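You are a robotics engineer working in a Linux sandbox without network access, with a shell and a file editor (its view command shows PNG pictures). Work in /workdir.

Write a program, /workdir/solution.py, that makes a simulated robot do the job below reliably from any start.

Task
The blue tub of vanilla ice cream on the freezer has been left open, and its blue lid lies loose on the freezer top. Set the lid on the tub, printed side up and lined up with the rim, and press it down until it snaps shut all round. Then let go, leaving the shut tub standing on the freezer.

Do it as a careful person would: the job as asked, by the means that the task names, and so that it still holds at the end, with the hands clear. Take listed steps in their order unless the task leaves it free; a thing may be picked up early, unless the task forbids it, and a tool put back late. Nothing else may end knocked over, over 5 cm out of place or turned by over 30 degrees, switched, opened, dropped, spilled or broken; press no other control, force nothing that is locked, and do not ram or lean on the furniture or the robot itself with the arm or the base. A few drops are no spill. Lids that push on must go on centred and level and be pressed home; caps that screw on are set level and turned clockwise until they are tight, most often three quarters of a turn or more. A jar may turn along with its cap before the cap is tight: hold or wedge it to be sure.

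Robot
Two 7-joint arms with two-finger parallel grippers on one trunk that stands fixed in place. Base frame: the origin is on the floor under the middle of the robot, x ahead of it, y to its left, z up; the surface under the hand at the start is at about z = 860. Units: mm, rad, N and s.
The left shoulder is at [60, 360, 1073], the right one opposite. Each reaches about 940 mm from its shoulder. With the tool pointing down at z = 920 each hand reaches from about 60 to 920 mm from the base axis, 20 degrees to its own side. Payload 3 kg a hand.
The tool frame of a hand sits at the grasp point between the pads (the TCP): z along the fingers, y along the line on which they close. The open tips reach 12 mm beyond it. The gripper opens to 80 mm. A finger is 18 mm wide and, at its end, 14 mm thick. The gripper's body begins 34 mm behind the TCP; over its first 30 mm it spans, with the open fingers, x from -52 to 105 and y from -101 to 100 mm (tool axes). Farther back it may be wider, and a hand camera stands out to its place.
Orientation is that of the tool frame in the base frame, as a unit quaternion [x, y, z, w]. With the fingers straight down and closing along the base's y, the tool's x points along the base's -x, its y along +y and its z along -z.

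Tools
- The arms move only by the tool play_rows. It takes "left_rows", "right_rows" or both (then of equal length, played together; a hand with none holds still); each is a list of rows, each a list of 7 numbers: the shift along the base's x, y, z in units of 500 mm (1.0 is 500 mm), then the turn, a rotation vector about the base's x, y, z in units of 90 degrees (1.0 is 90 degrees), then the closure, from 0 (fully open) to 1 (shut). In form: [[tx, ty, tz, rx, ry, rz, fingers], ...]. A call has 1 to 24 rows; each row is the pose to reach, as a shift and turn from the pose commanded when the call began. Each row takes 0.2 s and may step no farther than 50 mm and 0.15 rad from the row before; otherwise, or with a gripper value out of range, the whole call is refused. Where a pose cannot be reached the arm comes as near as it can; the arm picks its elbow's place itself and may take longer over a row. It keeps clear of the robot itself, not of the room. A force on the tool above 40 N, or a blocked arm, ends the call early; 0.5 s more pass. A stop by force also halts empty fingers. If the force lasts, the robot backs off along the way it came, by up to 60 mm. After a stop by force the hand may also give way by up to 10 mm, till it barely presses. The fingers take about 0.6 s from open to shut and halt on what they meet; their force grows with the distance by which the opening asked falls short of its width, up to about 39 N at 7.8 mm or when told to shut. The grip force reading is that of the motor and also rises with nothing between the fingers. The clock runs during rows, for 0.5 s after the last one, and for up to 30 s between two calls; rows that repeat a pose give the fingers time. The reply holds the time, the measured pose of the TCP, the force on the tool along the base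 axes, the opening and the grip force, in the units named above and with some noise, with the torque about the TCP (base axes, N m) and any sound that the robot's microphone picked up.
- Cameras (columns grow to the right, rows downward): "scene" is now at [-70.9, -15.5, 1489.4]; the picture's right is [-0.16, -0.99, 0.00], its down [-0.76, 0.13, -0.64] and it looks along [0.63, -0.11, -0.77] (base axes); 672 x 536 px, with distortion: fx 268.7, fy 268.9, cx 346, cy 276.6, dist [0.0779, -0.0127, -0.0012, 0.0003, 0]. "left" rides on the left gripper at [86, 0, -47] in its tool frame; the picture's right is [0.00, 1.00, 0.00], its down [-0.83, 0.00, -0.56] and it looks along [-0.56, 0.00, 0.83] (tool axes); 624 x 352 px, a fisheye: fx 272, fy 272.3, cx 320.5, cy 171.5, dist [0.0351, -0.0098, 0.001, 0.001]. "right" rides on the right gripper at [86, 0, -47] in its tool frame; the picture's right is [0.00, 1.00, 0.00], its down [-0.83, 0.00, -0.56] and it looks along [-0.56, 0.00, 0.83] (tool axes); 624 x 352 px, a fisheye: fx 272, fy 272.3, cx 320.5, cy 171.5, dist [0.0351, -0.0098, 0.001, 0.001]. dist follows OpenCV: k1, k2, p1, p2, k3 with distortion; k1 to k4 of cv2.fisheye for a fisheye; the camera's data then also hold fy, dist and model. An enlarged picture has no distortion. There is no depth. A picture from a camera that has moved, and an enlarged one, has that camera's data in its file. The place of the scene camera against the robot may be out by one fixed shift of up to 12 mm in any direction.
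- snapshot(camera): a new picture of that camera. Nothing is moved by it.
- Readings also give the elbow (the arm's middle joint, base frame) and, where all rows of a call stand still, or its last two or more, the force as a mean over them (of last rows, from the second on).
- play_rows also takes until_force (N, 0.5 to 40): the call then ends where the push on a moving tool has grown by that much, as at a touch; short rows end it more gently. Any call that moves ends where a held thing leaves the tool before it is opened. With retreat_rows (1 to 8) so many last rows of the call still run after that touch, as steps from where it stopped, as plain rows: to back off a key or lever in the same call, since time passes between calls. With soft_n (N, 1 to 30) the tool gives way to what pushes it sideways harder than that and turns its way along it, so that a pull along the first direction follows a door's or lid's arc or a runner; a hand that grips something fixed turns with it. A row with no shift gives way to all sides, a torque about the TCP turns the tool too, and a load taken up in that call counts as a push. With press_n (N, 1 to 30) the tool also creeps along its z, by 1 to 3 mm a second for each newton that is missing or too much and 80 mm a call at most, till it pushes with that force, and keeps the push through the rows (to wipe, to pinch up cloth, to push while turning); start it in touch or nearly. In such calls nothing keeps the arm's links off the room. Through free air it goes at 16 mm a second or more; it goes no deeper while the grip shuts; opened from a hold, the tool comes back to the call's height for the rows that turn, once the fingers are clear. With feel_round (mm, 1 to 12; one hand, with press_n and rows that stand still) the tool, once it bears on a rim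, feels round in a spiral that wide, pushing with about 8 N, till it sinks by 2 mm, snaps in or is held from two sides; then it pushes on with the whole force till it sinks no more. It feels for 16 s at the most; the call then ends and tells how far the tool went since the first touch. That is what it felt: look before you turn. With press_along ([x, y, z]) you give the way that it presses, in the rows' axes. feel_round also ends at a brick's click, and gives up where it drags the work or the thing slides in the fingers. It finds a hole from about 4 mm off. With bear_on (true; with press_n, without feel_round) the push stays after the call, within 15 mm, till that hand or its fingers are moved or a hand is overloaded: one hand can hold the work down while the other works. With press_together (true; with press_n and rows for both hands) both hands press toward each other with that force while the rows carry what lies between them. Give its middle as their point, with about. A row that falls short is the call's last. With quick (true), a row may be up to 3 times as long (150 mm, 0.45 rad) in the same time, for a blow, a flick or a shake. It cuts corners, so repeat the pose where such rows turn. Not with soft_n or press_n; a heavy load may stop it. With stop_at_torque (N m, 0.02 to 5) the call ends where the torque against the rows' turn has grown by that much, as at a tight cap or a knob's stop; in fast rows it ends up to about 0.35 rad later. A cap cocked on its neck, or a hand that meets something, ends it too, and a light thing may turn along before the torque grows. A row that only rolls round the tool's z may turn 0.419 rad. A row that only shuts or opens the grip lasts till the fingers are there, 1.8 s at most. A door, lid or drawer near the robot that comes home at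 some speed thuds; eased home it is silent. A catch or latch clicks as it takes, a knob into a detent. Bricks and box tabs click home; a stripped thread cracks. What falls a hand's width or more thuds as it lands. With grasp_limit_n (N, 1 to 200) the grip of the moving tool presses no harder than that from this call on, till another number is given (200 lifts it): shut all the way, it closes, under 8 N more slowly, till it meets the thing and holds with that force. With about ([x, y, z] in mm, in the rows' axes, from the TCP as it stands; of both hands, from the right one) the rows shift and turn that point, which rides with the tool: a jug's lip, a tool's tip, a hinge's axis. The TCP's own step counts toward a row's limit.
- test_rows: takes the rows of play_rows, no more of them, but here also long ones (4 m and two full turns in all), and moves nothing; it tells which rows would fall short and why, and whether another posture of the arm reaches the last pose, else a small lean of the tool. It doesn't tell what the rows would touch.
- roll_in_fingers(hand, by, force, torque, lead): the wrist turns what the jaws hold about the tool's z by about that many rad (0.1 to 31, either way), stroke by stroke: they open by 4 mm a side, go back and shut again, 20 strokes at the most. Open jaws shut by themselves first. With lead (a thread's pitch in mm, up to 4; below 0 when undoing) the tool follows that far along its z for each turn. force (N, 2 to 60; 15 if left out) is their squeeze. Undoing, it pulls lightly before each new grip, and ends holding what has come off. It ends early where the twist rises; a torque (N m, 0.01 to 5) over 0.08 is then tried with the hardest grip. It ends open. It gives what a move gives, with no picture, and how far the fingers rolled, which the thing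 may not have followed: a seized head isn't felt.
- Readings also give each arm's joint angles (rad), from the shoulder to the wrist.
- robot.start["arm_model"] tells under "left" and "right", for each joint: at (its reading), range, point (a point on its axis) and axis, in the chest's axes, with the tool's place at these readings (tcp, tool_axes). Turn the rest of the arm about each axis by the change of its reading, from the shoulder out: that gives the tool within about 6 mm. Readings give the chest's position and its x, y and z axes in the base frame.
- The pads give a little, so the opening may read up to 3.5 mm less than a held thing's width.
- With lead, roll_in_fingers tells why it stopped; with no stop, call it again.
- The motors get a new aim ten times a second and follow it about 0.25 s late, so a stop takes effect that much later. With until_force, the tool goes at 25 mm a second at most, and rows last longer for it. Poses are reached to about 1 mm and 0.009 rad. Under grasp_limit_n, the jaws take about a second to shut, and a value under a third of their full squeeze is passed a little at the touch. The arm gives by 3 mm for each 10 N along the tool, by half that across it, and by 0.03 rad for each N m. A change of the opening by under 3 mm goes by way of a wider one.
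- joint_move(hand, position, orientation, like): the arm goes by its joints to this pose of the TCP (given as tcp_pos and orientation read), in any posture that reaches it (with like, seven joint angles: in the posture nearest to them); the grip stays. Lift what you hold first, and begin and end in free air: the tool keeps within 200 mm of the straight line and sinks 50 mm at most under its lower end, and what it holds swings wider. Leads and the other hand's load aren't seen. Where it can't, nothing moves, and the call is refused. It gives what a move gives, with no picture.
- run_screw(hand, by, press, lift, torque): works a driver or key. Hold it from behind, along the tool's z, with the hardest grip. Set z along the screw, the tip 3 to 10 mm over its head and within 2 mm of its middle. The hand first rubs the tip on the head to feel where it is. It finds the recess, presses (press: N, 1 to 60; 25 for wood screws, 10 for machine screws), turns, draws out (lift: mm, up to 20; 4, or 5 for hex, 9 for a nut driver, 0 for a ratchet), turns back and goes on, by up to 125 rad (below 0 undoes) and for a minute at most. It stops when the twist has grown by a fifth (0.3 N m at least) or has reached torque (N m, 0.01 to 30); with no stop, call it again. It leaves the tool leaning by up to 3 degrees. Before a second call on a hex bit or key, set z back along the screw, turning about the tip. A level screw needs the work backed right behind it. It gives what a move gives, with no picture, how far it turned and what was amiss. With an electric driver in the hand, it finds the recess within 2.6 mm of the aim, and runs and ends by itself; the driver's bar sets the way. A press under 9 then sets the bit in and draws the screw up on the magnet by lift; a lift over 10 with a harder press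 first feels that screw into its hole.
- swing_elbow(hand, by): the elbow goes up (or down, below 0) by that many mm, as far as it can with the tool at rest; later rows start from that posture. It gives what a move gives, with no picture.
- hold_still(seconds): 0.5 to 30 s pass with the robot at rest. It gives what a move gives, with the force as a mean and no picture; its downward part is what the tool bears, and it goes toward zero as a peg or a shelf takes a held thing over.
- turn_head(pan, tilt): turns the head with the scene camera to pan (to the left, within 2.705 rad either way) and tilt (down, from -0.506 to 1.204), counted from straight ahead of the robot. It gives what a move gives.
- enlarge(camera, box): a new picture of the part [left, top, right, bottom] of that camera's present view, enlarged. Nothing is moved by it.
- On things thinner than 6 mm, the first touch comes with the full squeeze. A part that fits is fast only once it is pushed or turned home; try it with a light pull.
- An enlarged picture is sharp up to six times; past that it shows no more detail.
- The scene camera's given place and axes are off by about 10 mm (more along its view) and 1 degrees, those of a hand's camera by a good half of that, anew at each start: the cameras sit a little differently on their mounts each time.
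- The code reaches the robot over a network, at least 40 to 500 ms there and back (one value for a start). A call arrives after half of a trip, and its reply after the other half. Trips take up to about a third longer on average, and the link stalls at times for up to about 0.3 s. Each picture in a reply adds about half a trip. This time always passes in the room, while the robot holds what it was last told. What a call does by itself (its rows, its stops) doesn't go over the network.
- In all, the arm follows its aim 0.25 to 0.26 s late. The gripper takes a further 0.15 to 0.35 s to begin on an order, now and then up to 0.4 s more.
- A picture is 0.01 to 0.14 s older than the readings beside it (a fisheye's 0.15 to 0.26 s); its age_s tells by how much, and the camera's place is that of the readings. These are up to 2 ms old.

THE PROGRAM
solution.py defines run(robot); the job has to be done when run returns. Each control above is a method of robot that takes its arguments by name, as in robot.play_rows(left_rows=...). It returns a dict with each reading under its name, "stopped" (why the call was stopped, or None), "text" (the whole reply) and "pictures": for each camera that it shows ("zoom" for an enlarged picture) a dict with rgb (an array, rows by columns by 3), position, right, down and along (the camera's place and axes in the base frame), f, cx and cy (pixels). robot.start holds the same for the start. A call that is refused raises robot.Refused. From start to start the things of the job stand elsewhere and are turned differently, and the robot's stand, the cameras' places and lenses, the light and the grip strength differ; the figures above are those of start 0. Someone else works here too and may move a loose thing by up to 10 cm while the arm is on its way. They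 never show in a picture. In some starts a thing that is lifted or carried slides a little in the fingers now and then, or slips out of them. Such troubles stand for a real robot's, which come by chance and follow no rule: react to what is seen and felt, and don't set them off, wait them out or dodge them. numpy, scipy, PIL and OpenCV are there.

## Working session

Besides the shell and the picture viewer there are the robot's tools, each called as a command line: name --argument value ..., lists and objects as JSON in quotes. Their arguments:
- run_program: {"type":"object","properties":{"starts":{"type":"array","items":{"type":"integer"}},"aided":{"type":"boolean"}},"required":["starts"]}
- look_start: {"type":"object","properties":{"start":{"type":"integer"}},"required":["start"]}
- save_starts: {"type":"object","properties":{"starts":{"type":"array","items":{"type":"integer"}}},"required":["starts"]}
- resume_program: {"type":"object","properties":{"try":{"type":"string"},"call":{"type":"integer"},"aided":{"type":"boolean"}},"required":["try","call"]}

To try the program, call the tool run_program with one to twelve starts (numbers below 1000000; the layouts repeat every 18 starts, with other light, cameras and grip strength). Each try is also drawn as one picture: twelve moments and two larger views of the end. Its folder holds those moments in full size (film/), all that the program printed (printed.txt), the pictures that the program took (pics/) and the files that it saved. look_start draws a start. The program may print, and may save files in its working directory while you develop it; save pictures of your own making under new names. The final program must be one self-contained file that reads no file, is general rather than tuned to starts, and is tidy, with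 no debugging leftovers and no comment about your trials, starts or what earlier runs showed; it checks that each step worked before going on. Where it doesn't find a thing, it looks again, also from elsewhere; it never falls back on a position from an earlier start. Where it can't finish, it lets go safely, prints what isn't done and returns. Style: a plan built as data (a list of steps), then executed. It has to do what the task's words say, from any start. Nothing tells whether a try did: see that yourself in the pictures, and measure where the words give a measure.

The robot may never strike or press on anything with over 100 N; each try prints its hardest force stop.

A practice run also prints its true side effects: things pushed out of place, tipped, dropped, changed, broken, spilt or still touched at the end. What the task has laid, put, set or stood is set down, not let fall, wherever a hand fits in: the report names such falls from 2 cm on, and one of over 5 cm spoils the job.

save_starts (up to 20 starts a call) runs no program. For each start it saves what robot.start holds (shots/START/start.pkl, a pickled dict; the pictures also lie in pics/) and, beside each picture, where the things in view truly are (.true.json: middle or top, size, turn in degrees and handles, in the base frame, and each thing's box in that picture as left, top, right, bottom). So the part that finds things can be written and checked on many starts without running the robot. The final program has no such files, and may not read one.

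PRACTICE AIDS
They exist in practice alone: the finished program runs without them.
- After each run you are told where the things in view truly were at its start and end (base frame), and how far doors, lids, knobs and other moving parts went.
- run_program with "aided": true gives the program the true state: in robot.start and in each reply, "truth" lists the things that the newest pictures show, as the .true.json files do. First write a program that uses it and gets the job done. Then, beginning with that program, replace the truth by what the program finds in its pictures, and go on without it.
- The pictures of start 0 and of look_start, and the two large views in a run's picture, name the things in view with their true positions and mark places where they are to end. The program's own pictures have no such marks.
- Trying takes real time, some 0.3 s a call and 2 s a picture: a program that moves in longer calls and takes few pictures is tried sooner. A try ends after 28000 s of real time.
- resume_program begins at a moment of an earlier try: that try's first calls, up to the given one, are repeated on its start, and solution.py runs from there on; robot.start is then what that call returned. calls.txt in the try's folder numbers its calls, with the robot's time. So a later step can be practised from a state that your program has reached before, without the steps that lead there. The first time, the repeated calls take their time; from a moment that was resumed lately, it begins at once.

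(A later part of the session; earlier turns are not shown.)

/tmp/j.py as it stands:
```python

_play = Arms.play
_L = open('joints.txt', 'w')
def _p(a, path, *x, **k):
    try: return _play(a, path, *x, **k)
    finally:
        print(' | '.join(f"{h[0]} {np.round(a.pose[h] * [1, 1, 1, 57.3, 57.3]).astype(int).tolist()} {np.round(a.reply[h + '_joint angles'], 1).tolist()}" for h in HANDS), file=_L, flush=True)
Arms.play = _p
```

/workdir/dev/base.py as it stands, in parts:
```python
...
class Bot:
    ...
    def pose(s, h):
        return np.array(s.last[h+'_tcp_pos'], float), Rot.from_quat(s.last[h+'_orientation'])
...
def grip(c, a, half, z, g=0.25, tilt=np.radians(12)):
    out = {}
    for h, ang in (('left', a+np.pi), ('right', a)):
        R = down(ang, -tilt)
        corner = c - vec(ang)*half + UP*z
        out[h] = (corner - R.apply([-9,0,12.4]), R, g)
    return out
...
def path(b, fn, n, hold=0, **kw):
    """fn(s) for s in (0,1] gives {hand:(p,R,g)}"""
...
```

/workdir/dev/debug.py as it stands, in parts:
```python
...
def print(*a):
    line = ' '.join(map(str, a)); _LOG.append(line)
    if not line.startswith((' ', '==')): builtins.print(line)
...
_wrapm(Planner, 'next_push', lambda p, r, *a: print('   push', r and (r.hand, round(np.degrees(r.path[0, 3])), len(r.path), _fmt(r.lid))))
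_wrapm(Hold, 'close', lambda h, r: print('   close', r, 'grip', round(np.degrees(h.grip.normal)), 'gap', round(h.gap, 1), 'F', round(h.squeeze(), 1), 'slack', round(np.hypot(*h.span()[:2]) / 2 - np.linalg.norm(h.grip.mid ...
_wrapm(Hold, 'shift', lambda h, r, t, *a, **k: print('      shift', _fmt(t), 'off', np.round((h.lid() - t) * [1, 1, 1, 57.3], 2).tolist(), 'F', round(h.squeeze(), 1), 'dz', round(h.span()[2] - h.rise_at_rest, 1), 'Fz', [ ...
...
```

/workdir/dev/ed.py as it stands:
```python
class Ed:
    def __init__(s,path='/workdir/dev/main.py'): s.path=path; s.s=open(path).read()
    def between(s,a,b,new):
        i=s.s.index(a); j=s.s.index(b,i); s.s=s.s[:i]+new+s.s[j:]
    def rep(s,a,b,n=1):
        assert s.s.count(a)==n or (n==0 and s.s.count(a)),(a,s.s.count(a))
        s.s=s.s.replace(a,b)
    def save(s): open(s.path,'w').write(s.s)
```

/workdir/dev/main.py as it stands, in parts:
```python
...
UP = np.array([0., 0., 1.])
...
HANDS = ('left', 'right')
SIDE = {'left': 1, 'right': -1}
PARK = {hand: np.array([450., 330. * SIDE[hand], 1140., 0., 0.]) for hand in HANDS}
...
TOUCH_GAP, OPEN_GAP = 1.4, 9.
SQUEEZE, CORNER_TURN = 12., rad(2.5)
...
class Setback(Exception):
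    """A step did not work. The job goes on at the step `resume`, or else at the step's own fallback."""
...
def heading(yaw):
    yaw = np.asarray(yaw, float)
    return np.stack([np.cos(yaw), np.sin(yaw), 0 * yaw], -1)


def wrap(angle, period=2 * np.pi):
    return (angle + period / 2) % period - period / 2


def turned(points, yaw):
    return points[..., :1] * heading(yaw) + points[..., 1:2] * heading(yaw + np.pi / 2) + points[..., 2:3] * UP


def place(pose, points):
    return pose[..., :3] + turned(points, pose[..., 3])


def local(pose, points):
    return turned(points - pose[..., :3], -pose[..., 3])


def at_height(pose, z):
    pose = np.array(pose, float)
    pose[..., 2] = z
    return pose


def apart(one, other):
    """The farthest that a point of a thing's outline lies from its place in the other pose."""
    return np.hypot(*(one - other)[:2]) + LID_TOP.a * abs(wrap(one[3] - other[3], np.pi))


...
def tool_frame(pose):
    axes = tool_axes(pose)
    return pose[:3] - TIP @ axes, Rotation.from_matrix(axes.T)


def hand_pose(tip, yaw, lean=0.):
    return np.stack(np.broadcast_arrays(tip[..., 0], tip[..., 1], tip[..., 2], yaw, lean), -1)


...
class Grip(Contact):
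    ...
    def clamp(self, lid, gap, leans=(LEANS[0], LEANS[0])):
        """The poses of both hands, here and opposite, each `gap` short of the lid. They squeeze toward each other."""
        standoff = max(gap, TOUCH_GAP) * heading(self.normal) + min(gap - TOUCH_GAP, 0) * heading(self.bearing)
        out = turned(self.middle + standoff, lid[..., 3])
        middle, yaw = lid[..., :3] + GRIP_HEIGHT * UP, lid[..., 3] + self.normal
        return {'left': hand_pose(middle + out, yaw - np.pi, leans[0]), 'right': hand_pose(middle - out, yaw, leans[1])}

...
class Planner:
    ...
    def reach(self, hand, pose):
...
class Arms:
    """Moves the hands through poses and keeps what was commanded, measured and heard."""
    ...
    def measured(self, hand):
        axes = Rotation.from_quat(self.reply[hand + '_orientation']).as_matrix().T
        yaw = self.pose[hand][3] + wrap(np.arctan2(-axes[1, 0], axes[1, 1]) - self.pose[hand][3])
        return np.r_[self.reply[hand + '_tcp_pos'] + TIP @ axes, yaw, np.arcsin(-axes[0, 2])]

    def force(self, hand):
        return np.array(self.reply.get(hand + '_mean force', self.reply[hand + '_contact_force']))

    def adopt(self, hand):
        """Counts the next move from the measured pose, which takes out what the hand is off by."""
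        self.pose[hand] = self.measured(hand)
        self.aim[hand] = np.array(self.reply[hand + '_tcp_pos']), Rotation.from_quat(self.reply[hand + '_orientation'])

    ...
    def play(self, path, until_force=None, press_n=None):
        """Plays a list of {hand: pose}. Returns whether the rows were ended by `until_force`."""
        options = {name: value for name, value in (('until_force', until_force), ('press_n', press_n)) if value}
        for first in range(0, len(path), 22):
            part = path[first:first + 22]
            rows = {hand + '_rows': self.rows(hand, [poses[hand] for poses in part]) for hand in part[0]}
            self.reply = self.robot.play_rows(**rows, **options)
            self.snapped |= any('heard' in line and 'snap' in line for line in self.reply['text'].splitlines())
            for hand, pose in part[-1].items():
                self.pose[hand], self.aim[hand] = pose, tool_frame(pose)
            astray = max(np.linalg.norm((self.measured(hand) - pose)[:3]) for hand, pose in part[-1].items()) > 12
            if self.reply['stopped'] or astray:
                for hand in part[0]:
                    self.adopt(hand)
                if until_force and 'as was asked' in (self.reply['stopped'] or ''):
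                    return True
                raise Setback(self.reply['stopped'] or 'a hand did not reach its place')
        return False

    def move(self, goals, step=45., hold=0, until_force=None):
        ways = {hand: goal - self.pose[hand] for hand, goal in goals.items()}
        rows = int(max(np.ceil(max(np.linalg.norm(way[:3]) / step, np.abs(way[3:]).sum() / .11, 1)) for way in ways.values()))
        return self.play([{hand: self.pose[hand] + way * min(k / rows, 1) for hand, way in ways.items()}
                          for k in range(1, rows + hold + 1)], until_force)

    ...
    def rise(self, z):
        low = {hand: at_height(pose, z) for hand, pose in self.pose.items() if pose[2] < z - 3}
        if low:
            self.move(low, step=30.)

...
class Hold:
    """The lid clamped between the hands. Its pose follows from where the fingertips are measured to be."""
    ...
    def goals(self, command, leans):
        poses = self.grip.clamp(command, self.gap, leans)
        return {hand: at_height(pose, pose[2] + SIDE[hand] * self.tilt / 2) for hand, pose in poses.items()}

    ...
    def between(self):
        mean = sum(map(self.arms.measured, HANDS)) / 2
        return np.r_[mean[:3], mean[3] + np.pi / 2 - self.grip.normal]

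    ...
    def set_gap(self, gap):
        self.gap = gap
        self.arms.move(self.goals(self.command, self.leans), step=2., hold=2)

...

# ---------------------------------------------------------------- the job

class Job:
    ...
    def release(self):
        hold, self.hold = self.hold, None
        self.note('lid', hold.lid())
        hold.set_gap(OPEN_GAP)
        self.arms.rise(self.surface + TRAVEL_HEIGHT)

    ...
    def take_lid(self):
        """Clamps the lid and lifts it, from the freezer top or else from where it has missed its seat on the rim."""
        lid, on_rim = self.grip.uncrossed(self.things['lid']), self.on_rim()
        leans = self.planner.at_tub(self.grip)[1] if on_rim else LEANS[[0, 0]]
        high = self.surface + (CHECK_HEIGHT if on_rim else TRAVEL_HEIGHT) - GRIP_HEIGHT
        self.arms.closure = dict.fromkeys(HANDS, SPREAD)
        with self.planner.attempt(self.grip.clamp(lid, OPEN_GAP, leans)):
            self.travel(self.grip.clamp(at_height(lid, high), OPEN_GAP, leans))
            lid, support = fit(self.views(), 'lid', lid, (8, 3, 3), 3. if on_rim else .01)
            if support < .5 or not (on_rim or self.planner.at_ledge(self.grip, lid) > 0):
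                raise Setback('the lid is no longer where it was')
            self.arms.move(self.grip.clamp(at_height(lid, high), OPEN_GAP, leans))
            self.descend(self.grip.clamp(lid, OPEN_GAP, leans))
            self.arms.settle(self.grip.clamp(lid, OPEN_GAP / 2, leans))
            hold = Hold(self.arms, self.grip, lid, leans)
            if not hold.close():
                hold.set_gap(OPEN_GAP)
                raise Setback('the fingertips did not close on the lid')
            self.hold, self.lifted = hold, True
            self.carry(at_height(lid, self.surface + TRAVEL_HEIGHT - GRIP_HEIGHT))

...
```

```bash
cd /workdir && cat runs/028_start23/joints.txt | head -62
```

```text
l [450, 330, 1140, 0, 0] [0.0, -0.6, 0.0, 2.4, 0.0, 1.3, 0.1] | r [450, -330, 1140, 0, 0] [0.1, -0.6, 0.0, 2.4, 0.0, 1.3, 0.1]
l [543, 66, 1078, -110, 12] [0.5, 0.0, 0.0, 2.0, 0.2, 1.1, -1.5] | r [512, -351, 1078, 70, 12] [0.3, -0.4, -0.4, 2.4, 0.1, 1.0, -1.3]
l [636, -199, 1016, -110, 12] [0.7, 0.9, 0.1, 0.8, 0.1, 1.3, -1.2] | r [575, -373, 1016, 70, 12] [0.4, -0.1, -0.5, 2.3, 0.2, 0.9, -1.5]
l [636, -199, 882, -110, 12] [0.7, 1.0, 0.1, 1.0, 0.1, 1.1, -1.3] | r [575, -373, 882, 70, 12] [0.3, 0.2, -0.4, 2.4, 0.5, 0.6, -1.7]
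l [633, -207, 882, -110, 12] [0.7, 1.0, 0.1, 1.0, 0.1, 1.1, -1.2] | r [578, -364, 882, 70, 12] [0.3, 0.2, -0.4, 2.4, 0.5, 0.6, -1.7]
l [634, -207, 1006, -110, 12] [0.7, 0.9, 0.1, 0.8, 0.1, 1.3, -1.2] | r [578, -364, 1006, 70, 12] [0.3, -0.1, -0.4, 2.3, 0.2, 0.9, -1.5]
l [664, -119, 1012, -117, 12] [0.5, 0.8, 0.1, 1.1, 0.1, 1.3, -1.4] | r [590, -268, 1012, 63, 12] [0.4, -0.0, -0.3, 2.3, 0.2, 0.8, -1.1]
l [694, -32, 1019, -124, 12] [0.4, 0.7, 0.1, 1.2, 0.1, 1.3, -1.7] | r [601, -170, 1019, 56, 12] [0.5, 0.0, -0.2, 2.2, 0.2, 0.8, -0.8]
l [723, 53, 1025, -131, 12] [0.3, 0.7, 0.1, 1.1, 0.1, 1.4, -1.9] | r [614, -73, 1025, 49, 12] [0.6, 0.1, -0.1, 2.0, 0.1, 0.8, -0.5]
l [752, 140, 1031, -137, 12] [0.2, 0.7, 0.1, 1.0, 0.1, 1.5, -2.2] | r [629, 27, 1032, 43, 12] [0.7, 0.3, -0.2, 1.8, 0.1, 0.8, -0.2]
l [752, 140, 990, -138, 12] [0.2, 0.8, 0.1, 1.1, 0.1, 1.4, -2.2] | r [629, 27, 990, 42, 12] [0.7, 0.4, -0.2, 1.8, 0.1, 0.7, -0.2]
l [758, 146, 990, -138, 12] [0.2, 0.8, 0.1, 1.1, 0.1, 1.4, -2.2] | r [622, 21, 990, 42, 12] [0.7, 0.3, -0.2, 1.9, 0.1, 0.7, -0.2]
l [758, 146, 1030, -138, 12] [0.2, 0.8, 0.1, 1.0, 0.1, 1.5, -2.2] | r [622, 21, 1030, 42, 12] [0.7, 0.3, -0.2, 1.8, 0.1, 0.8, -0.2]
l [450, 330, 1140, 0, 0] [0.1, -0.6, 0.0, 2.4, 0.0, 1.3, 0.1] | r [450, -330, 1140, 0, 0] [0.5, -0.6, -0.3, 2.4, -0.2, 1.3, 0.3]
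l [545, 56, 1078, -82, 12] [0.4, -0.0, 0.1, 2.1, 0.2, 1.0, -1.0] | r [575, -350, 1078, 98, 12] [1.0, -0.2, -1.0, 2.1, 0.1, 1.1, -1.7]
l [640, -217, 1016, -82, 12] [0.7, 0.9, 0.1, 0.9, 0.0, 1.2, -0.7] | r [699, -370, 1016, 98, 12] [0.7, 0.5, -1.0, 1.7, 0.7, 1.3, -2.1]
l [640, -217, 882, -82, 12] [0.7, 1.0, 0.2, 1.0, 0.0, 0.9, -0.7] | r [699, -370, 882, 98, 12] [0.6, 0.7, -0.8, 1.8, 0.8, 1.1, -2.3]
l [641, -226, 882, -82, 12] [0.7, 1.0, 0.1, 1.0, 0.0, 1.0, -0.7] | r [697, -361, 882, 98, 12] [0.6, 0.7, -0.8, 1.8, 0.8, 1.1, -2.3]
l [641, -226, 1007, -82, 12] [0.7, 0.9, 0.2, 0.8, 0.0, 1.2, -0.7] | r [697, -361, 1007, 98, 12] [0.7, 0.5, -1.0, 1.7, 0.7, 1.3, -2.1]
l [661, -128, 1013, -95, 12] [0.5, 0.7, 0.2, 1.2, 0.1, 1.1, -1.0] | r [688, -272, 1013, 86, 12] [0.9, 0.5, -1.0, 1.8, 0.7, 1.1, -1.8]
l [682, -34, 1018, -107, 12] [0.4, 0.6, 0.2, 1.3, 0.1, 1.2, -1.4] | r [679, -180, 1020, 73, 12] [1.1, 0.5, -1.0, 1.8, 0.7, 1.1, -1.4]
l [703, 58, 1024, -119, 12] [0.2, 0.6, 0.2, 1.4, 0.1, 1.2, -1.7] | r [670, -85, 1024, 61, 12] [1.3, 0.5, -1.1, 1.8, 0.7, 1.0, -1.1]
l [724, 145, 1031, -131, 12] [0.1, 0.6, 0.2, 1.3, 0.1, 1.3, -2.0] | r [661, 14, 1030, 49, 12] [1.4, 0.6, -1.0, 1.6, 0.7, 1.0, -0.7]
l [723, 146, 992, -131, 12] [0.1, 0.6, 0.2, 1.4, 0.1, 1.3, -2.0] | r [660, 14, 991, 49, 12] [1.4, 0.7, -1.0, 1.7, 0.8, 1.0, -0.8]
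l [729, 153, 992, -131, 12] [0.1, 0.6, 0.2, 1.4, 0.1, 1.3, -2.0] | r [655, 7, 991, 49, 12] [1.4, 0.7, -1.0, 1.7, 0.8, 1.0, -0.8]
l [729, 153, 1030, -131, 12] [0.1, 0.6, 0.2, 1.3, 0.1, 1.3, -2.0] | r [655, 7, 1030, 49, 12] [1.4, 0.6, -1.0, 1.7, 0.7, 1.0, -0.7]
l [450, 330, 1140, 0, 0] [-0.1, -0.6, 0.1, 2.4, 0.1, 1.3, 0.0] | r [450, -330, 1140, 0, 0] [2.3, 0.8, -2.4, 2.4, 0.5, 1.4, -0.4]
l [487, 165, 1078, -58, 12] [0.3, -0.4, 0.1, 2.5, 0.2, 0.9, -0.8] | r [545, -222, 1078, 122, 12] [2.3, 0.2, -2.2, 2.1, 0.3, 1.2, -2.1]
l [523, 0, 1016, -58, 12] [0.3, 0.1, 0.3, 2.2, 0.1, 0.7, -0.4] | r [640, -114, 1016, 122, 12] [2.6, -0.5, -2.1, 1.8, -0.3, 1.1, -1.6]
l [523, 0, 882, -58, 12] [0.4, 0.3, 0.3, 2.3, 0.0, 0.4, -0.4] | r [640, -114, 882, 122, 12] [2.6, -0.8, -2.2, 1.8, -0.5, 0.9, -1.5]
l [528, -7, 882, -58, 12] [0.4, 0.3, 0.3, 2.2, -0.0, 0.4, -0.4] | r [635, -107, 882, 122, 12] [2.6, -0.8, -2.2, 1.8, -0.5, 0.9, -1.5]
l [528, -8, 1005, -58, 12] [0.3, 0.1, 0.3, 2.2, 0.1, 0.7, -0.4] | r [635, -108, 1007, 122, 12] [2.5, -0.6, -2.0, 1.8, -0.4, 1.1, -1.5]
l [563, 81, 1012, -69, 12] [0.2, 0.0, 0.2, 2.2, 0.2, 0.8, -0.9] | r [649, -38, 1012, 111, 15] [2.7, -0.7, -2.1, 1.6, -0.4, 1.1, -1.2]
l [599, 167, 1019, -80, 12] [0.1, 0.1, 0.2, 2.1, 0.2, 0.9, -1.3] | r [660, 35, 1019, 100, 17] [2.8, -0.8, -2.0, 1.5, -0.5, 1.1, -0.9]
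l [625, 223, 1022, -87, 12] [0.1, 0.1, 0.1, 2.1, 0.2, 0.9, -1.5] | r [669, 81, 1022, 93, 18] [2.9, -1.3, -1.6, 1.3, -1.1, 1.3, -0.6]
l [625, 223, 1030, -87, 12] [0.1, 0.1, 0.1, 2.0, 0.2, 1.0, -1.5] | r [669, 81, 1030, 93, 18] [2.9, -1.3, -1.6, 1.3, -1.1, 1.4, -0.6]
l [450, 330, 1140, 0, 0] [-0.1, -0.6, 0.2, 2.4, 0.1, 1.3, -0.0] | r [450, -330, 1140, 0, 0] [1.4, -1.1, -0.9, 2.3, -0.8, 1.7, 0.8]
l [522, 151, 1078, -79, 12] [0.2, -0.2, 0.1, 2.3, 0.2, 1.0, -1.2] | r [556, -253, 1078, 101, 12] [1.9, -1.4, -1.2, 2.1, -1.1, 1.7, -0.8]
l [595, -27, 1016, -79, 12] [0.4, 0.3, 0.2, 1.8, 0.1, 0.9, -0.9] | r [663, -176, 1016, 101, 12] [2.3, -1.4, -1.4, 1.7, -1.2, 1.6, -0.8]
l [595, -27, 882, -79, 12] [0.4, 0.5, 0.2, 1.9, 0.1, 0.6, -0.9] | r [663, -176, 882, 101, 12] [2.2, -1.5, -1.6, 1.8, -1.3, 1.4, -0.8]
l [597, -36, 882, -79, 12] [0.4, 0.5, 0.2, 1.9, 0.1, 0.6, -0.9] | r [660, -168, 882, 101, 12] [2.3, -1.5, -1.6, 1.8, -1.3, 1.4, -0.8]
l [598, -35, 1006, -79, 12] [0.4, 0.3, 0.2, 1.8, 0.1, 0.8, -0.8] | r [662, -167, 1005, 101, 12] [2.3, -1.3, -1.4, 1.8, -1.2, 1.5, -0.9]
l [610, 85, 1014, -84, 12] [0.2, 0.2, 0.2, 2.0, 0.2, 0.9, -1.2] | r [662, -51, 1012, 96, 15] [2.5, -1.3, -1.5, 1.6, -1.2, 1.4, -0.7]
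l [622, 205, 1022, -89, 12] [0.1, 0.1, 0.1, 2.0, 0.2, 1.0, -1.5] | r [662, 65, 1021, 91, 19] [2.8, -1.3, -1.5, 1.4, -1.2, 1.3, -0.5]
l [627, 248, 1024, -91, 12] [0.0, 0.1, 0.1, 2.0, 0.2, 1.0, -1.6] | r [662, 93, 1024, 89, 20] [2.9, -1.3, -1.6, 1.4, -1.1, 1.3, -0.5]
l [627, 248, 1030, -91, 12] [0.0, 0.1, 0.1, 2.0, 0.2, 1.0, -1.6] | r [662, 93, 1030, 89, 20] [2.9, -1.3, -1.6, 1.4, -1.1, 1.3, -0.5]
l [450, 330, 1140, 0, 0] [-0.2, -0.6, 0.2, 2.4, 0.1, 1.3, -0.0] | r [450, -330, 1140, 0, 0] [1.4, -1.2, -0.9, 2.3, -0.8, 1.7, 0.8]
l [505, 90, 1078, -50, 12] [0.1, -0.2, 0.4, 2.3, 0.2, 0.9, -0.5] | r [541, -313, 1078, 130, 12] [1.9, -1.4, -1.2, 2.0, -1.0, 1.8, -1.4]
l [560, -149, 1016, -50, 12] [0.4, 0.4, 0.5, 1.7, -0.2, 0.9, 0.0] | r [633, -296, 1016, 130, 12] [2.1, -1.4, -1.3, 1.8, -1.2, 1.8, -1.5]
l [560, -149, 882, -50, 12] [0.4, 0.6, 0.4, 1.8, -0.3, 0.6, 0.1] | r [633, -296, 882, 130, 12] [2.0, -1.4, -1.6, 1.9, -1.2, 1.5, -1.5]
l [566, -157, 882, -50, 12] [0.4, 0.7, 0.4, 1.7, -0.3, 0.6, 0.1] | r [627, -289, 882, 130, 12] [2.0, -1.4, -1.6, 1.9, -1.2, 1.5, -1.5]
l [566, -156, 1006, -50, 12] [0.4, 0.5, 0.5, 1.7, -0.2, 0.8, 0.1] | r [628, -289, 1007, 130, 12] [2.0, -1.3, -1.4, 1.8, -1.1, 1.6, -1.5]
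l [551, -62, 1014, -44, 12] [0.3, 0.2, 0.5, 2.0, -0.1, 0.7, 0.0] | r [626, -187, 1016, 136, 12] [2.3, -1.3, -1.4, 1.8, -1.1, 1.6, -1.5]
l [536, 32, 1022, -38, 12] [0.2, 0.0, 0.4, 2.2, 0.0, 0.7, -0.1] | r [624, -85, 1021, 142, 12] [2.5, -1.3, -1.5, 1.6, -1.0, 1.6, -1.5]
l [521, 126, 1029, -32, 12] [0.1, -0.2, 0.3, 2.4, 0.1, 0.7, -0.2] | r [620, 18, 1031, 148, 12] [2.8, -1.3, -1.5, 1.4, -1.1, 1.7, -1.5]
l [520, 126, 991, -32, 12] [0.1, -0.1, 0.3, 2.5, 0.1, 0.6, -0.2] | r [619, 18, 992, 148, 12] [2.8, -1.3, -1.6, 1.4, -1.1, 1.6, -1.5]
l [513, 131, 991, -32, 12] [0.1, -0.2, 0.3, 2.5, 0.1, 0.6, -0.2] | r [627, 13, 992, 148, 12] [2.8, -1.3, -1.6, 1.4, -1.1, 1.6, -1.5]
l [513, 131, 1030, -32, 12] [0.1, -0.2, 0.3, 2.4, 0.2, 0.7, -0.2] | r [627, 13, 1030, 148, 12] [2.8, -1.2, -1.5, 1.3, -1.0, 1.7, -1.5]
l [450, 330, 1140, 0, 0] [-0.1, -0.6, 0.1, 2.4, 0.1, 1.3, 0.0] | r [450, -330, 1140, 0, 0] [1.3, -1.1, -0.9, 2.3, -0.7, 1.6, 0.8]
```

```bash
cd /workdir && cat > /tmp/e1.py <<'EOF'
import sys; sys.path.insert(0,'dev')
from ed import Ed
e=Ed()
e.rep("TIP = np.array","PARK_JOINTS = [0., -.6, 0., 2.4, 0., 1.3, 0.]\nTIP = np.array")
e.between("    def travel(self, goals, z):","class Hold:","""    def wound(self, hand):
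        \"\"\"How far the upper arm has turned about itself. That builds up over many moves and costs reach.\"\"\"
        return abs(self.reply[hand + '_joint angles'][2])

    def park(self, hands):
        away = {hand: PARK[hand] for hand in hands if not np.allclose(self.pose[hand], PARK[hand])}
        with suppress(Setback):
            self.move(away)
        for hand in hands:
            if self.wound(hand) > .25 or not np.allclose(self.pose[hand], PARK[hand]):
                position, orientation = tool_frame(PARK[hand])
                self.reply = self.robot.joint_move(hand=hand, position=position.tolist(),
                                                   orientation=orientation.as_quat().tolist(), like=PARK_JOINTS)
                self.pose[hand], self.aim[hand] = PARK[hand], (position, orientation)
                if self.reply['stopped']:
                    self.adopt(hand)
                    raise Setback(self.reply['stopped'])

    def travel(self, goals, z):
        \"\"\"Goes to poses high up, by way of height z. Two hands set out from their parking places; an idle one stays there.\"\"\"
        self.rise(z)
        self.park([hand for hand in HANDS if list(goals) != [hand] or self.wound(hand) > 1.2])
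        if len(goals) > 1:
            self.move({hand: np.r_[(goal[:3] + PARK[hand][:3]) / 2, goal[3:]] for hand, goal in goals.items()})
        self.move(goals)


""")
e.rep("""        ways = {hand: goal - self.pose[hand] for hand, goal in goals.items()}
        rows = int(max(np.ceil(max(np.linalg.norm(way[:3]) / step, np.abs(way[3:]).sum() / .11, 1)) for way in ways.values()))
        return self.play([{hand: self.pose[hand] + way * min(k / rows, 1) for hand, way in ways.items()}
                          for k in range(1, rows + hold + 1)], until_force)
""","""        if not goals:
            return False
        ways = {hand: goal - self.pose[hand] for hand, goal in goals.items()}
        rows = int(max(np.ceil(max(np.linalg.norm(way[:3]) / step, np.abs(way[3:]).sum() / .11, 1)) for way in ways.values()))
        return self.play([{hand: self.pose[hand] + way * min(k / rows, 1) for hand, way in ways.items()}
                          for k in range(1, rows + hold + 1)], until_force)
""")
e.rep("""        low = {hand: at_height(pose, z) for hand, pose in self.pose.items() if pose[2] < z - 3}
        if low:
            self.move(low, step=30.)
""","""        self.move({hand: at_height(pose, z) for hand, pose in self.pose.items() if pose[2] < z - 3}, step=30.)
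""")
e.rep("""        away = {hand: PARK[hand] for hand in hands if not np.allclose(self.pose[hand], PARK[hand])}
        with suppress(Setback):
            self.move(away)
        for hand in hands:
            if self.wound(hand) > .25 or not np.allclose(self.pose[hand], PARK[hand]):
                position, orientation = tool_frame(PARK[hand])
                self.reply = self.robot.joint_move(hand=hand, position=position.tolist(),
                                                   orientation=orientation.as_quat().tolist(), like=PARK_JOINTS)
                self.pose[hand], self.aim[hand] = PARK[hand], (position, orientation)
                if self.reply['stopped']:
                    self.adopt(hand)
                    raise Setback(self.reply['stopped'])
""","""        self.move({hand: PARK[hand] for hand in hands if not np.allclose(self.pose[hand], PARK[hand])})
        for hand in hands:
            if self.wound(hand) > .25:
                position, orientation = self.aim[hand]
                self.reply = self.robot.joint_move(hand=hand, position=position.tolist(),
                                                   orientation=orientation.as_quat().tolist(), like=PARK_JOINTS)
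                if self.reply['stopped']:
                    self.adopt(hand)
                    raise Setback(self.reply['stopped'])
""")
e.save()
EOF
python3 /tmp/e1.py; cat >> /tmp/j.py <<'EOF'
_park = Arms.park
def _pk(a, hands):
    _park(a, hands); print('parked', a.reply['time'], [(np.round(a.reply[h + '_joint angles'], 1).tolist(), np.round(a.measured(h) - PARK[h], 1).tolist()) for h in hands], file=_L)
Arms.park = _pk
EOF
cat dev/main.py dev/exp_stress.py /tmp/j.py > solution.py
```

```text
(no output)
```

run_program --starts '[23,22,30,33]' --aided true

```text
start 23: the program crashed; ended at 98 s after 35 calls; force stops 0; side effects: none; picture: runs/029_start23/film.png
truly, at the start (base frame, mm): ice cream tub middle [648.0, 167.0, 905.0], turned 9.0 degrees; lid middle [700.0, -150.0, 865.0], turned -90.0 degrees
truly, at the end (base frame, mm): ice cream tub middle [653.0, 90.0, 905.0], turned 14.0 degrees; lid middle [700.0, -150.0, 865.0], turned -90.0 degrees; left chest thermostat dial middle [486.0, -70.0, 668.0], turned to 90.0 degrees (shut 0.0, open 180.0)
truly, parts that move: front carton flap turns from 0 (shut) to 190 (open) degrees: 255.9 at the start, 255.9 to 255.9 on the way, 255.9 at the end; left chest thermostat dial turns from 0 (shut) to 180 (open) degrees: 90 at the start, 90 to 90 on the way, 90 at the end; left carton flap turns from 0 (shut) to 190 (open) degrees: 234.1 at the start, 234.1 to 234.1 on the way, 234.1 at the end; left freezer lid turns from 0 (shut) to 56 (open) degrees: -0 at the start, -0 to -0 on the way, -0 at the end
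down grip -45 lid [582. -57.] 167 cross 53 m 9 tub [678. 259.] 33 32 [12. 22.] a hand did not reach its place [0.436, 0.251, 0.199, 2.279, -0.106, 0.391, -0.297] [0.485, 0.508, -0.157, 1.845, 0.372, 0.874, -2.026]
Traceback (most recent call last):
  File "solution.py", line 1033, in run
    a.rise(1030)
    ~~~~~~^^^^^^
  File "solution.py", line 572, in rise
    self.move({hand: at_height(pose, z) for hand, pose in self.pose.items() if pose[2] < z - 3}, step=30.)
    ~~~~~~~~~^^^^^^^^^^^^^^^^^^^^^^^^^^^^^^^^^^^^^^^^^^^^^^^^^^^^^^^^^^^^^^^^^^^^^^^^^^^^^^^^^^^^^^^^^^^^^
  File "solution.py", line 560, in move
    return self.play([{hand: self.pose[hand] + way * min(k / rows, 1) for hand, way in ways.items()}
           ~~~~~~~~~^^^^^^^^^^^^^^^^^^^^^^^^^^^^^^^^^^^^^^^^^^^^^^^^^^^^^^^^^^^^^^^^^^^^^^^^^^^^^^^^
  File "solution.py", line 1040, in _p
    try: return _play(a, path, *x, **k)
                ~~~~~^^^^^^^^^^^^^^^^^^
  File "solution.py", line 552, in play
    raise Setback(self.reply['stopped'] or 'a hand did not reach its place')
<run_path>.Setback: a hand did not reach its place

start 22: the program ran to its end; ended at 615 s after 218 calls; force stops 0; side effects: none; picture: runs/029_start22/film.png
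truly, at the start (base frame, mm): ice cream tub middle [623.0, 139.0, 905.0], turned 45.0 degrees; lid middle [650.0, -150.0, 865.0], turned -90.0 degrees
truly, at the end (base frame, mm): ice cream tub middle [623.0, 139.0, 905.0], turned 45.0 degrees; lid middle [650.0, -150.0, 865.0], turned -90.0 degrees
truly, parts that move: left carton flap turns from 0 (shut) to 190 (open) degrees: 234.1 at the start, 234.1 to 234.1 on the way, 234.1 at the end; left chest thermostat dial turns from 0 (shut) to 180 (open) degrees: 90 at the start, 90 to 90 on the way, 90 at the end; left freezer lid turns from 0 (shut) to 56 (open) degrees: -0 at the start, -0 to -0 on the way, -0 at the end; front carton flap turns from 0 (shut) to 190 (open) degrees: 255.9 at the start, 255.9 to 255.9 on the way, 255.9 at the end
ok 16

start 30: the program ran to its end; ended at 573 s after 217 calls; force stops 0; side effects: none; picture: runs/029_start30/film.png
truly, at the start (base frame, mm): ice cream tub middle [743.0, 51.0, 905.0], turned 50.0 degrees; lid middle [750.0, -200.0, 865.0], turned -90.0 degrees
truly, at the end (base frame, mm): ice cream tub middle [743.0, 52.0, 905.0], turned 50.0 degrees; lid middle [750.0, -200.0, 865.0], turned -90.0 degrees
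truly, parts that move: left chest thermostat dial turns from 0 (shut) to 180 (open) degrees: 90 at the start, 90 to 90 on the way, 90 at the end; left carton flap turns from 0 (shut) to 190 (open) degrees: 234.1 at the start, 234.1 to 234.1 on the way, 234.1 at the end; front carton flap turns from 0 (shut) to 190 (open) degrees: 255.9 at the start, 255.9 to 255.9 on the way, 255.9 at the end; left freezer lid turns from 0 (shut) to 56 (open) degrees: -0 at the start, -0 to -0 on the way, -0 at the end
ok 16

start 33: the program ran to its end; ended at 577 s after 221 calls; force stops 0; side effects: none; picture: runs/029_start33/film.png
truly, at the start (base frame, mm): ice cream tub middle [668.0, 73.0, 905.0], turned -31.0 degrees; lid middle [700.0, -200.0, 865.0], turned -90.0 degrees
truly, at the end (base frame, mm): ice cream tub middle [668.0, 74.0, 905.0], turned -31.0 degrees; lid middle [700.0, -200.0, 865.0], turned -90.0 degrees
truly, parts that move: left chest thermostat dial turns from 0 (shut) to 180 (open) degrees: 90 at the start, 90 to 90 on the way, 90 at the end; left carton flap turns from 0 (shut) to 190 (open) degrees: 234.1 at the start, 234.1 to 234.1 on the way, 234.1 at the end; front carton flap turns from 0 (shut) to 190 (open) degrees: 255.9 at the start, 255.9 to 255.9 on the way, 255.9 at the end; left freezer lid turns from 0 (shut) to 56 (open) degrees: -0 at the start, -0 to -0 on the way, -0 at the end
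ok 16
```

```bash
cd /workdir && grep parked runs/029_start23/joints.txt | head -6; python3 - <<'EOF'
import re,glob,numpy as np
for f in sorted(glob.glob('runs/029*/joints.txt')):
    J=np.array([[eval(x) for x in re.findall(r'\] (\[[^\]]*\])',l)] for l in open(f) if l[0]=='l'])
    print(f,'L',J[:,0].min(0),J[:,0].max(0),'\n   R',J[:,1].min(0),J[:,1].max(0))
EOF
```

```text
parked 2.5 [([0.0, -0.6, 0.0, 2.4, 0.0, 1.3, 0.1], [-1.9, 0.0, -2.3, 0.0, -0.0]), ([0.1, -0.6, 0.0, 2.4, 0.0, 1.3, 0.1], [-1.5, 3.2, -0.9, 0.0, -0.0])]
parked 43.8 [([0.1, -0.6, 0.0, 2.4, 0.0, 1.3, 0.1], [-0.2, 0.5, 2.0, -0.0, -0.0]), ([0.0, -0.6, 0.0, 2.4, 0.0, 1.3, 0.1], [0.3, 0.0, -0.1, 0.0, 0.0])]
parked 85.3 [([-0.1, -0.6, 0.1, 2.4, 0.1, 1.3, 0.0], [-0.6, 2.1, -1.1, -0.0, -0.0]), ([0.0, -0.6, 0.0, 2.4, 0.0, 1.3, 0.1], [-0.3, 0.3, -0.4, 0.0, 0.0])]
runs/029_start22/joints.txt L [-0.6 -0.7 -0.4  0.8 -0.5  0.4 -2.3] [0.8 1.  0.7 2.5 0.5 1.4 0.4] 
   R [ 0.1 -0.7 -0.7  1.1 -0.3  0.2 -2.5] [1.1 0.8 0.2 2.8 0.6 1.4 0.4]
runs/029_start23/joints.txt L [-0.1 -0.6  0.   0.8 -0.1  0.4 -2.2] [0.7 1.  0.4 2.5 0.2 1.5 0.1] 
   R [ 0.1 -0.6 -0.5  1.7 -0.2  0.6 -2.1] [0.8 0.5 0.  2.4 0.5 1.3 0.3]
runs/029_start30/joints.txt L [-0.3 -0.6 -0.1  0.7 -0.3  0.5 -2.2] [0.7 1.1 0.5 2.4 0.4 1.4 0.2] 
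   R [ 0.1 -0.7 -0.9  0.9 -0.3  0.6 -2.7] [ 0.8  0.9 -0.   2.4  1.   1.5  0.4]
runs/029_start33/joints.txt L [-0.4 -0.6 -0.1  0.7 -0.2  0.5 -2.3] [0.8 1.1 0.5 2.4 0.5 1.5 0.2] 
   R [ 0.  -0.7 -0.8  1.2 -0.4  0.4 -2.4] [1.  0.7 0.1 2.5 0.8 1.4 0.4]
```

```bash
cd /workdir && tail -8 runs/029_start23/joints.txt && tail -8 runs/029_start23/calls.txt && ls runs/029_start23/film && grep -n "def park" -A14 dev/main.py
```

```text
l [729, 152, 992, -131, 12] [0.1, 0.6, 0.2, 1.3, 0.1, 1.3, -2.0] | r [655, 6, 991, 49, 12] [0.8, 0.4, -0.3, 1.8, 0.2, 0.8, -0.5]
l [729, 152, 1030, -131, 12] [0.1, 0.6, 0.2, 1.3, 0.1, 1.4, -2.0] | r [655, 6, 1030, 49, 12] [0.8, 0.4, -0.3, 1.7, 0.2, 0.9, -0.5]
l [450, 330, 1140, 0, 0] [-0.1, -0.6, 0.1, 2.4, 0.1, 1.3, 0.0] | r [450, -330, 1140, 0, 0] [0.6, -0.6, -0.4, 2.4, -0.2, 1.3, 0.3]
parked 85.3 [([-0.1, -0.6, 0.1, 2.4, 0.1, 1.3, 0.0], [-0.6, 2.1, -1.1, -0.0, -0.0]), ([0.0, -0.6, 0.0, 2.4, 0.0, 1.3, 0.1], [-0.3, 0.3, -0.4, 0.0, 0.0])]
l [487, 165, 1078, -58, 12] [0.3, -0.4, 0.1, 2.5, 0.2, 0.9, -0.8] | r [545, -222, 1078, 122, 12] [0.4, -0.1, -0.2, 2.1, 0.2, 1.2, -2.0]
l [523, 0, 1016, -58, 12] [0.3, 0.1, 0.3, 2.2, 0.1, 0.7, -0.4] | r [640, -114, 1016, 122, 12] [0.5, 0.3, -0.2, 1.8, 0.3, 1.1, -1.9]
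l [528, 3, 902, -58, 12] [0.4, 0.3, 0.2, 2.3, -0.1, 0.4, -0.3] | r [641, -113, 880, 122, 12] [0.5, 0.5, -0.2, 1.8, 0.4, 0.9, -2.0]
l [523, 2, 1013, -59, 12] [0.3, 0.1, 0.4, 2.2, 0.2, 0.8, -0.5] | r [642, -113, 1031, 122, 12] [0.5, 0.3, -0.2, 1.7, 0.3, 1.2, -1.9]
28 76.3 s play_rows
29 82.3 s play_rows
30 83.4 s play_rows
31 85.3 s joint_move
32 90.5 s play_rows
33 93.0 s play_rows
34 95.6 s play_rows
35 97.6 s play_rows
00_0s.png
01_13s.png
02_19s.png
03_30s.png
04_36s.png
05_48s.png
06_53s.png
07_65s.png
08_71s.png
09_82s.png
10_91s.png
11_98s.png
578:    def park(self, hands):
579-        self.move({hand: PARK[hand] for hand in hands if not np.allclose(self.pose[hand], PARK[hand])})
580-        for hand in hands:
581-            if self.wound(hand) > .25:
582-                position, orientation = self.aim[hand]
583-                self.reply = self.robot.joint_move(hand=hand, position=position.tolist(),
584-                                                   orientation=orientation.as_quat().tolist(), like=PARK_JOINTS)
585-                if self.reply['stopped']:
586-                    self.adopt(hand)
587-                    raise Setback(self.reply['stopped'])
588-
589-    def travel(self, goals, z):
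590-        """Goes to poses high up, by way of height z. Two hands set out from their parking places; an idle one stays there."""
591-        self.rise(z)
592-        self.park([hand for hand in HANDS if list(goals) != [hand] or self.wound(hand) > 1.2])
```

View /workdir/runs/029_start23/film.png

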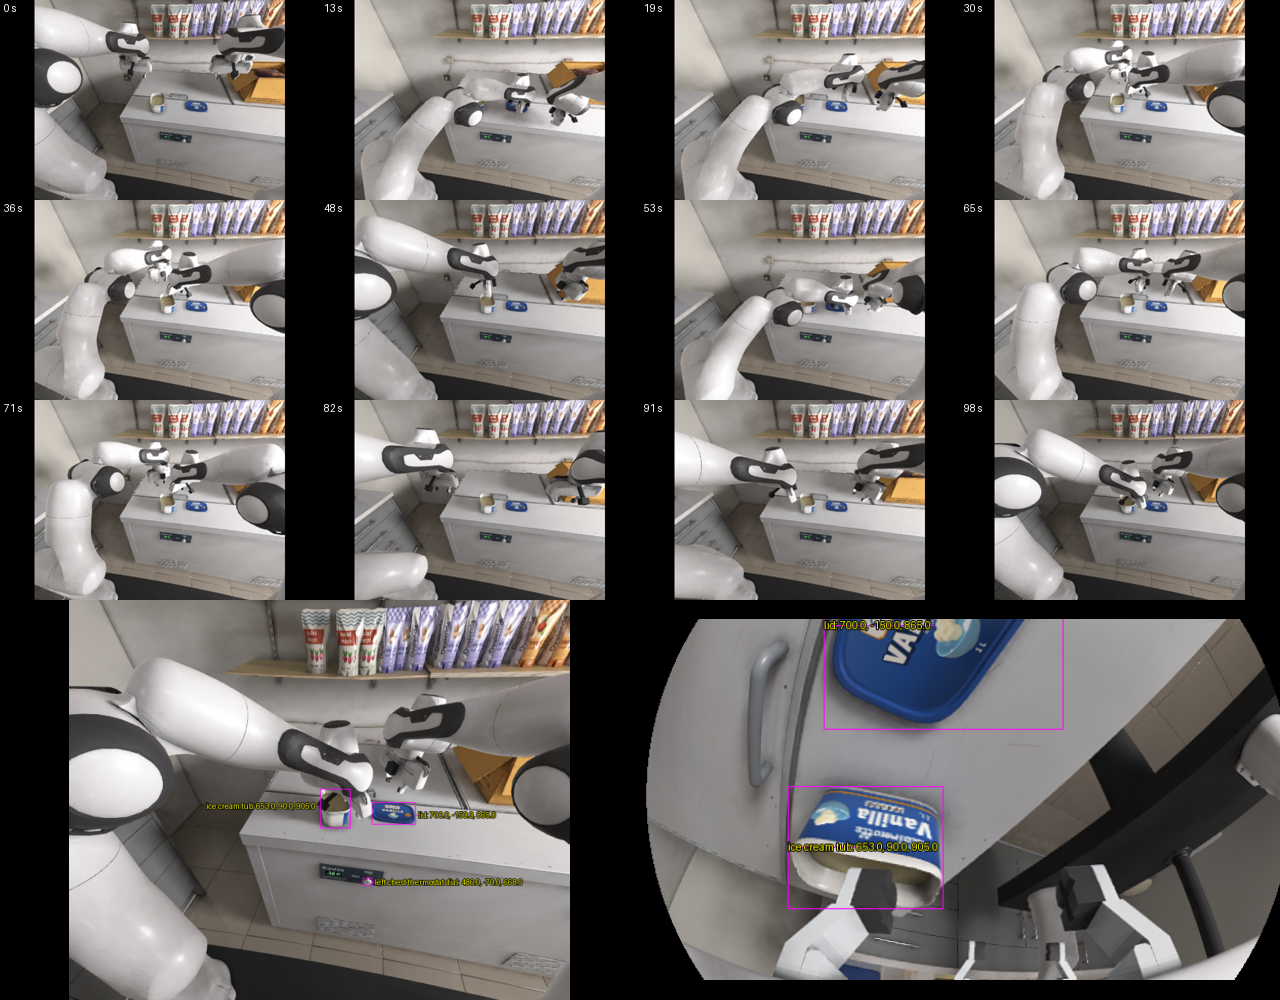

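```bash
cd /workdir && cat > /tmp/exp.py <<'EOF'
import numpy as np
def run(robot):
    print(robot.start['left_tcp_pos'])
    rows = [[0.08*k, 0, 0, 0, 0, 0, 0] for k in range(1, 13)]
    r = robot.play_rows(left_rows=rows)
    print(r['left_tcp_pos'], r['stopped'], [l for l in r['text'].split('\n') if 'short' in l], [k for k in r])
    r = robot.play_rows(left_rows=[[-0.08*k, 0, 0, 0, 0, 0, 0] for k in range(1, 4)] + [[-.24, 0, 0, 0, 0, 0, 0]] * 2)
    print(r['left_tcp_pos'])
EOF
cp /tmp/exp.py solution.py
```

```text
(no output)
```

run_program --starts '[0]' --aided true

```text
start 0: the program ran to its end; ended at 5 s after 2 calls; force stops 0; side effects: none; picture: runs/030_start0/film.png
truly, at the start (base frame, mm): ice cream tub middle [694.0, 72.0, 905.0], turned -94.0 degrees; lid middle [700.0, -150.0, 865.0], turned -90.0 degrees
truly, at the end (base frame, mm): ice cream tub middle [694.0, 72.0, 905.0], turned -94.0 degrees; lid middle [700.0, -150.0, 865.0], turned -90.0 degrees
[520.2, 218.3, 1185.2]
[779.8, 220.1, 1184.5] None ['left hand out of reach, approached as far as the arm can: row 7 (row 7: the arm is stretched; short by 21.0 mm and 0.0 rad)'] ['stopped', 'text', 'time', 'left_tcp_pos', 'left_orientation', 'left_contact_force', 'left_torque', 'left_width', 'left_finger_force', 'left_joint angles', 'left_elbow', 'left hand out of reach, approached as far as the arm can', 'right_tcp_pos', 'right_orientation', 'right_contact_force', 'right_torque', 'right_width', 'right_finger_force', 'right_joint angles', 'right_elbow', "left joints allow a turn about the tool's z of", 'chest position', 'chest axes', 'head pan, tilt', 'truth', 'pictures']
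[658.9, 219.0, 1186.0]
```

```bash
cd /workdir && cp dev/main.py dev/main_v1.py && cat > /tmp/e1.py <<'EOF'
import sys; sys.path.insert(0,'dev')
from ed import Ed
e=Ed()
e.between("            for hand, pose in part[-1].items():\n                self.pose[hand], self.aim","        return False\n\n    def move","""            if self.reply['stopped'] or 'out of reach' in self.reply['text']:
                for hand in part[0]:
                    self.adopt(hand)
                if until_force and 'as was asked' in (self.reply['stopped'] or ''):
                    return True
                raise Setback(self.reply['stopped'] or 'a pose is out of reach')
            for hand, pose in part[-1].items():
                self.pose[hand], self.aim[hand] = pose, tool_frame(pose)
            if any(np.linalg.norm((self.measured(hand) - pose)[:3]) > 15 for hand, pose in part[-1].items()):
                raise Setback('a hand is held back')
""")
e.between("        \"\"\"The poses of both hands, here and opposite","        middle, yaw = lid[..., :3]","""        \"\"\"The poses of both hands, each `gap` short of the lid.\"\"\"
        out = turned(self.middle + gap * heading(self.normal), lid[..., 3])
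""")
e.between("class Hold:","# ---------------------------------------------------------------- the job","""class Hold:
    \"\"\"The lid clamped between the hands. Its pose follows from where the fingertips are measured to be.\"\"\"

    def __init__(self, arms, grip):
        self.arms, self.grip = arms, grip
        self.offset, self.rise_at_rest = np.zeros(4), 0.

    def poses(self):
        return np.array([self.arms.pose[hand] for hand in HANDS])

    def span(self):
        return (self.arms.measured('left') - self.arms.measured('right'))[:3]

    def between(self):
        mean = sum(map(self.arms.measured, HANDS)) / 2
        return np.r_[mean[:3], mean[3] + np.pi / 2 - self.grip.normal]

    def squeeze(self):
        return (self.arms.force('left') - self.arms.force('right')) @ unit(self.span()) / 2

    def lid(self):
        between = self.between()
        return np.r_[place(between, self.offset[:3]), between[3] + self.offset[3]]

    def widen(self, by):
        way = np.r_[by * unit(self.span()[:2]), 0, 0, 0]
        self.arms.move({hand: self.arms.pose[hand] + SIDE[hand] * way for hand in HANDS}, step=2., hold=2)

    def close(self, lid):
        \"\"\"Squeezes. Returns whether the lid is between the fingertips as expected.

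        Held by its corners it centres itself and turns a little; held by its sides it stays where it was along them.\"\"\"
        self.arms.move(self.grip.clamp(lid, TOUCH_GAP, self.poses()[:, 4]), step=2.)
        self.widen(-2.)
        for _ in range(5):
            if self.squeeze() < SQUEEZE - 1.5:
                self.widen(-min(2., (SQUEEZE - self.squeeze()) / 3))
        seen, across = local(self.between(), lid[:3]), heading(self.grip.normal + np.pi / 2)
        corner = np.sin(2 * self.grip.normal)
        self.offset = np.r_[across * (across @ seen) * (1 - abs(corner)) + seen[2] * UP, -CORNER_TURN * corner]
        self.rise_at_rest = self.span()[2]
        slack = np.hypot(*self.span()[:2]) / 2 - np.linalg.norm(self.grip.middle) - TOUCH_GAP
        return self.squeeze() > SQUEEZE / 2 and abs(slack) < 2

    def open(self):
        self.widen(OPEN_GAP + 5)

    def shift(self, target, leans=None, step=15.):
        \"\"\"One move of the lid toward the target that also levels it and restores the squeeze.\"\"\"
        poses, way = self.poses(), target - self.lid()
        lean = np.zeros(2) if leans is None else leans - poses[:, 4]
        middle, half = poses[:, :3].mean(0), (poses[0] - poses[1])[:3] / 2
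        half += unit(half) * np.clip((self.squeeze() - SQUEEZE) / 6, -1, 1) - UP * (self.span()[2] - self.rise_at_rest) / 2
        rows = int(np.linalg.norm(way[:3]) / step + abs(way[3]) / .08 + np.abs(lean).max() / .06) + 1
        path = [hand_pose(middle + share * way[:3] + turned(np.array([half, -half]), share * way[3]),
                          poses[:, 3] + share * way[3], poses[:, 4] + share * lean)
                for share in np.minimum(np.arange(1, rows + 3) / rows, 1)]
        self.arms.play([dict(zip(HANDS, pair)) for pair in path])

    def carry(self, target, leans=None, exact=False):
        \"\"\"Takes the lid to the target in stages. Returns whether it is still held.\"\"\"
        start, first_leans = self.lid(), self.poses()[:, 4]
        target = np.r_[target[:3], start[3] + wrap(target[3] - start[3])]
        stages = int(np.linalg.norm((target - start)[:3]) / 150 + abs((target - start)[3]) / .6) + 1
        for share in np.arange(1, stages + 1) / stages:
            self.shift(start + share * (target - start), None if leans is None else first_leans + share * (leans - first_leans))
            if self.squeeze() < 1.5:
                return False
        for _ in range(4 if exact else 0):
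            if apart(self.lid(), target) > .35 or abs(self.span()[2] - self.rise_at_rest) > .8:
                self.shift(target)
        return True


""")
e.rep("        target = np.r_[target[:3], start[3] + wrap(target[3] - start[3])]\n","")
e.rep("def wrap(angle","def unit(vector):\n    return vector / np.linalg.norm(vector)\n\n\ndef wrap(angle")
e.rep("hold.set_gap(OPEN_GAP)","hold.open()",2)
e.rep("""            hold = Hold(self.arms, self.grip, lid, leans)
            if not hold.close():""","""            hold = Hold(self.arms, self.grip)
            if not hold.close(lid):""")
e.save()
s=open('dev/debug.py').read()
s=s.replace("lambda h, r: print('   close', r, 'grip', round(np.degrees(h.grip.normal)), 'gap', round(h.gap, 1), 'F'","lambda h, r, lid: print('   close', r, 'grip', round(np.degrees(h.grip.normal)), 'F'")
open('dev/debug.py','w').write(s)
EOF
python3 /tmp/e1.py && cat dev/main.py dev/debug.py > solution.py && python3 -c "import solution"
```

```text
(no output)
```

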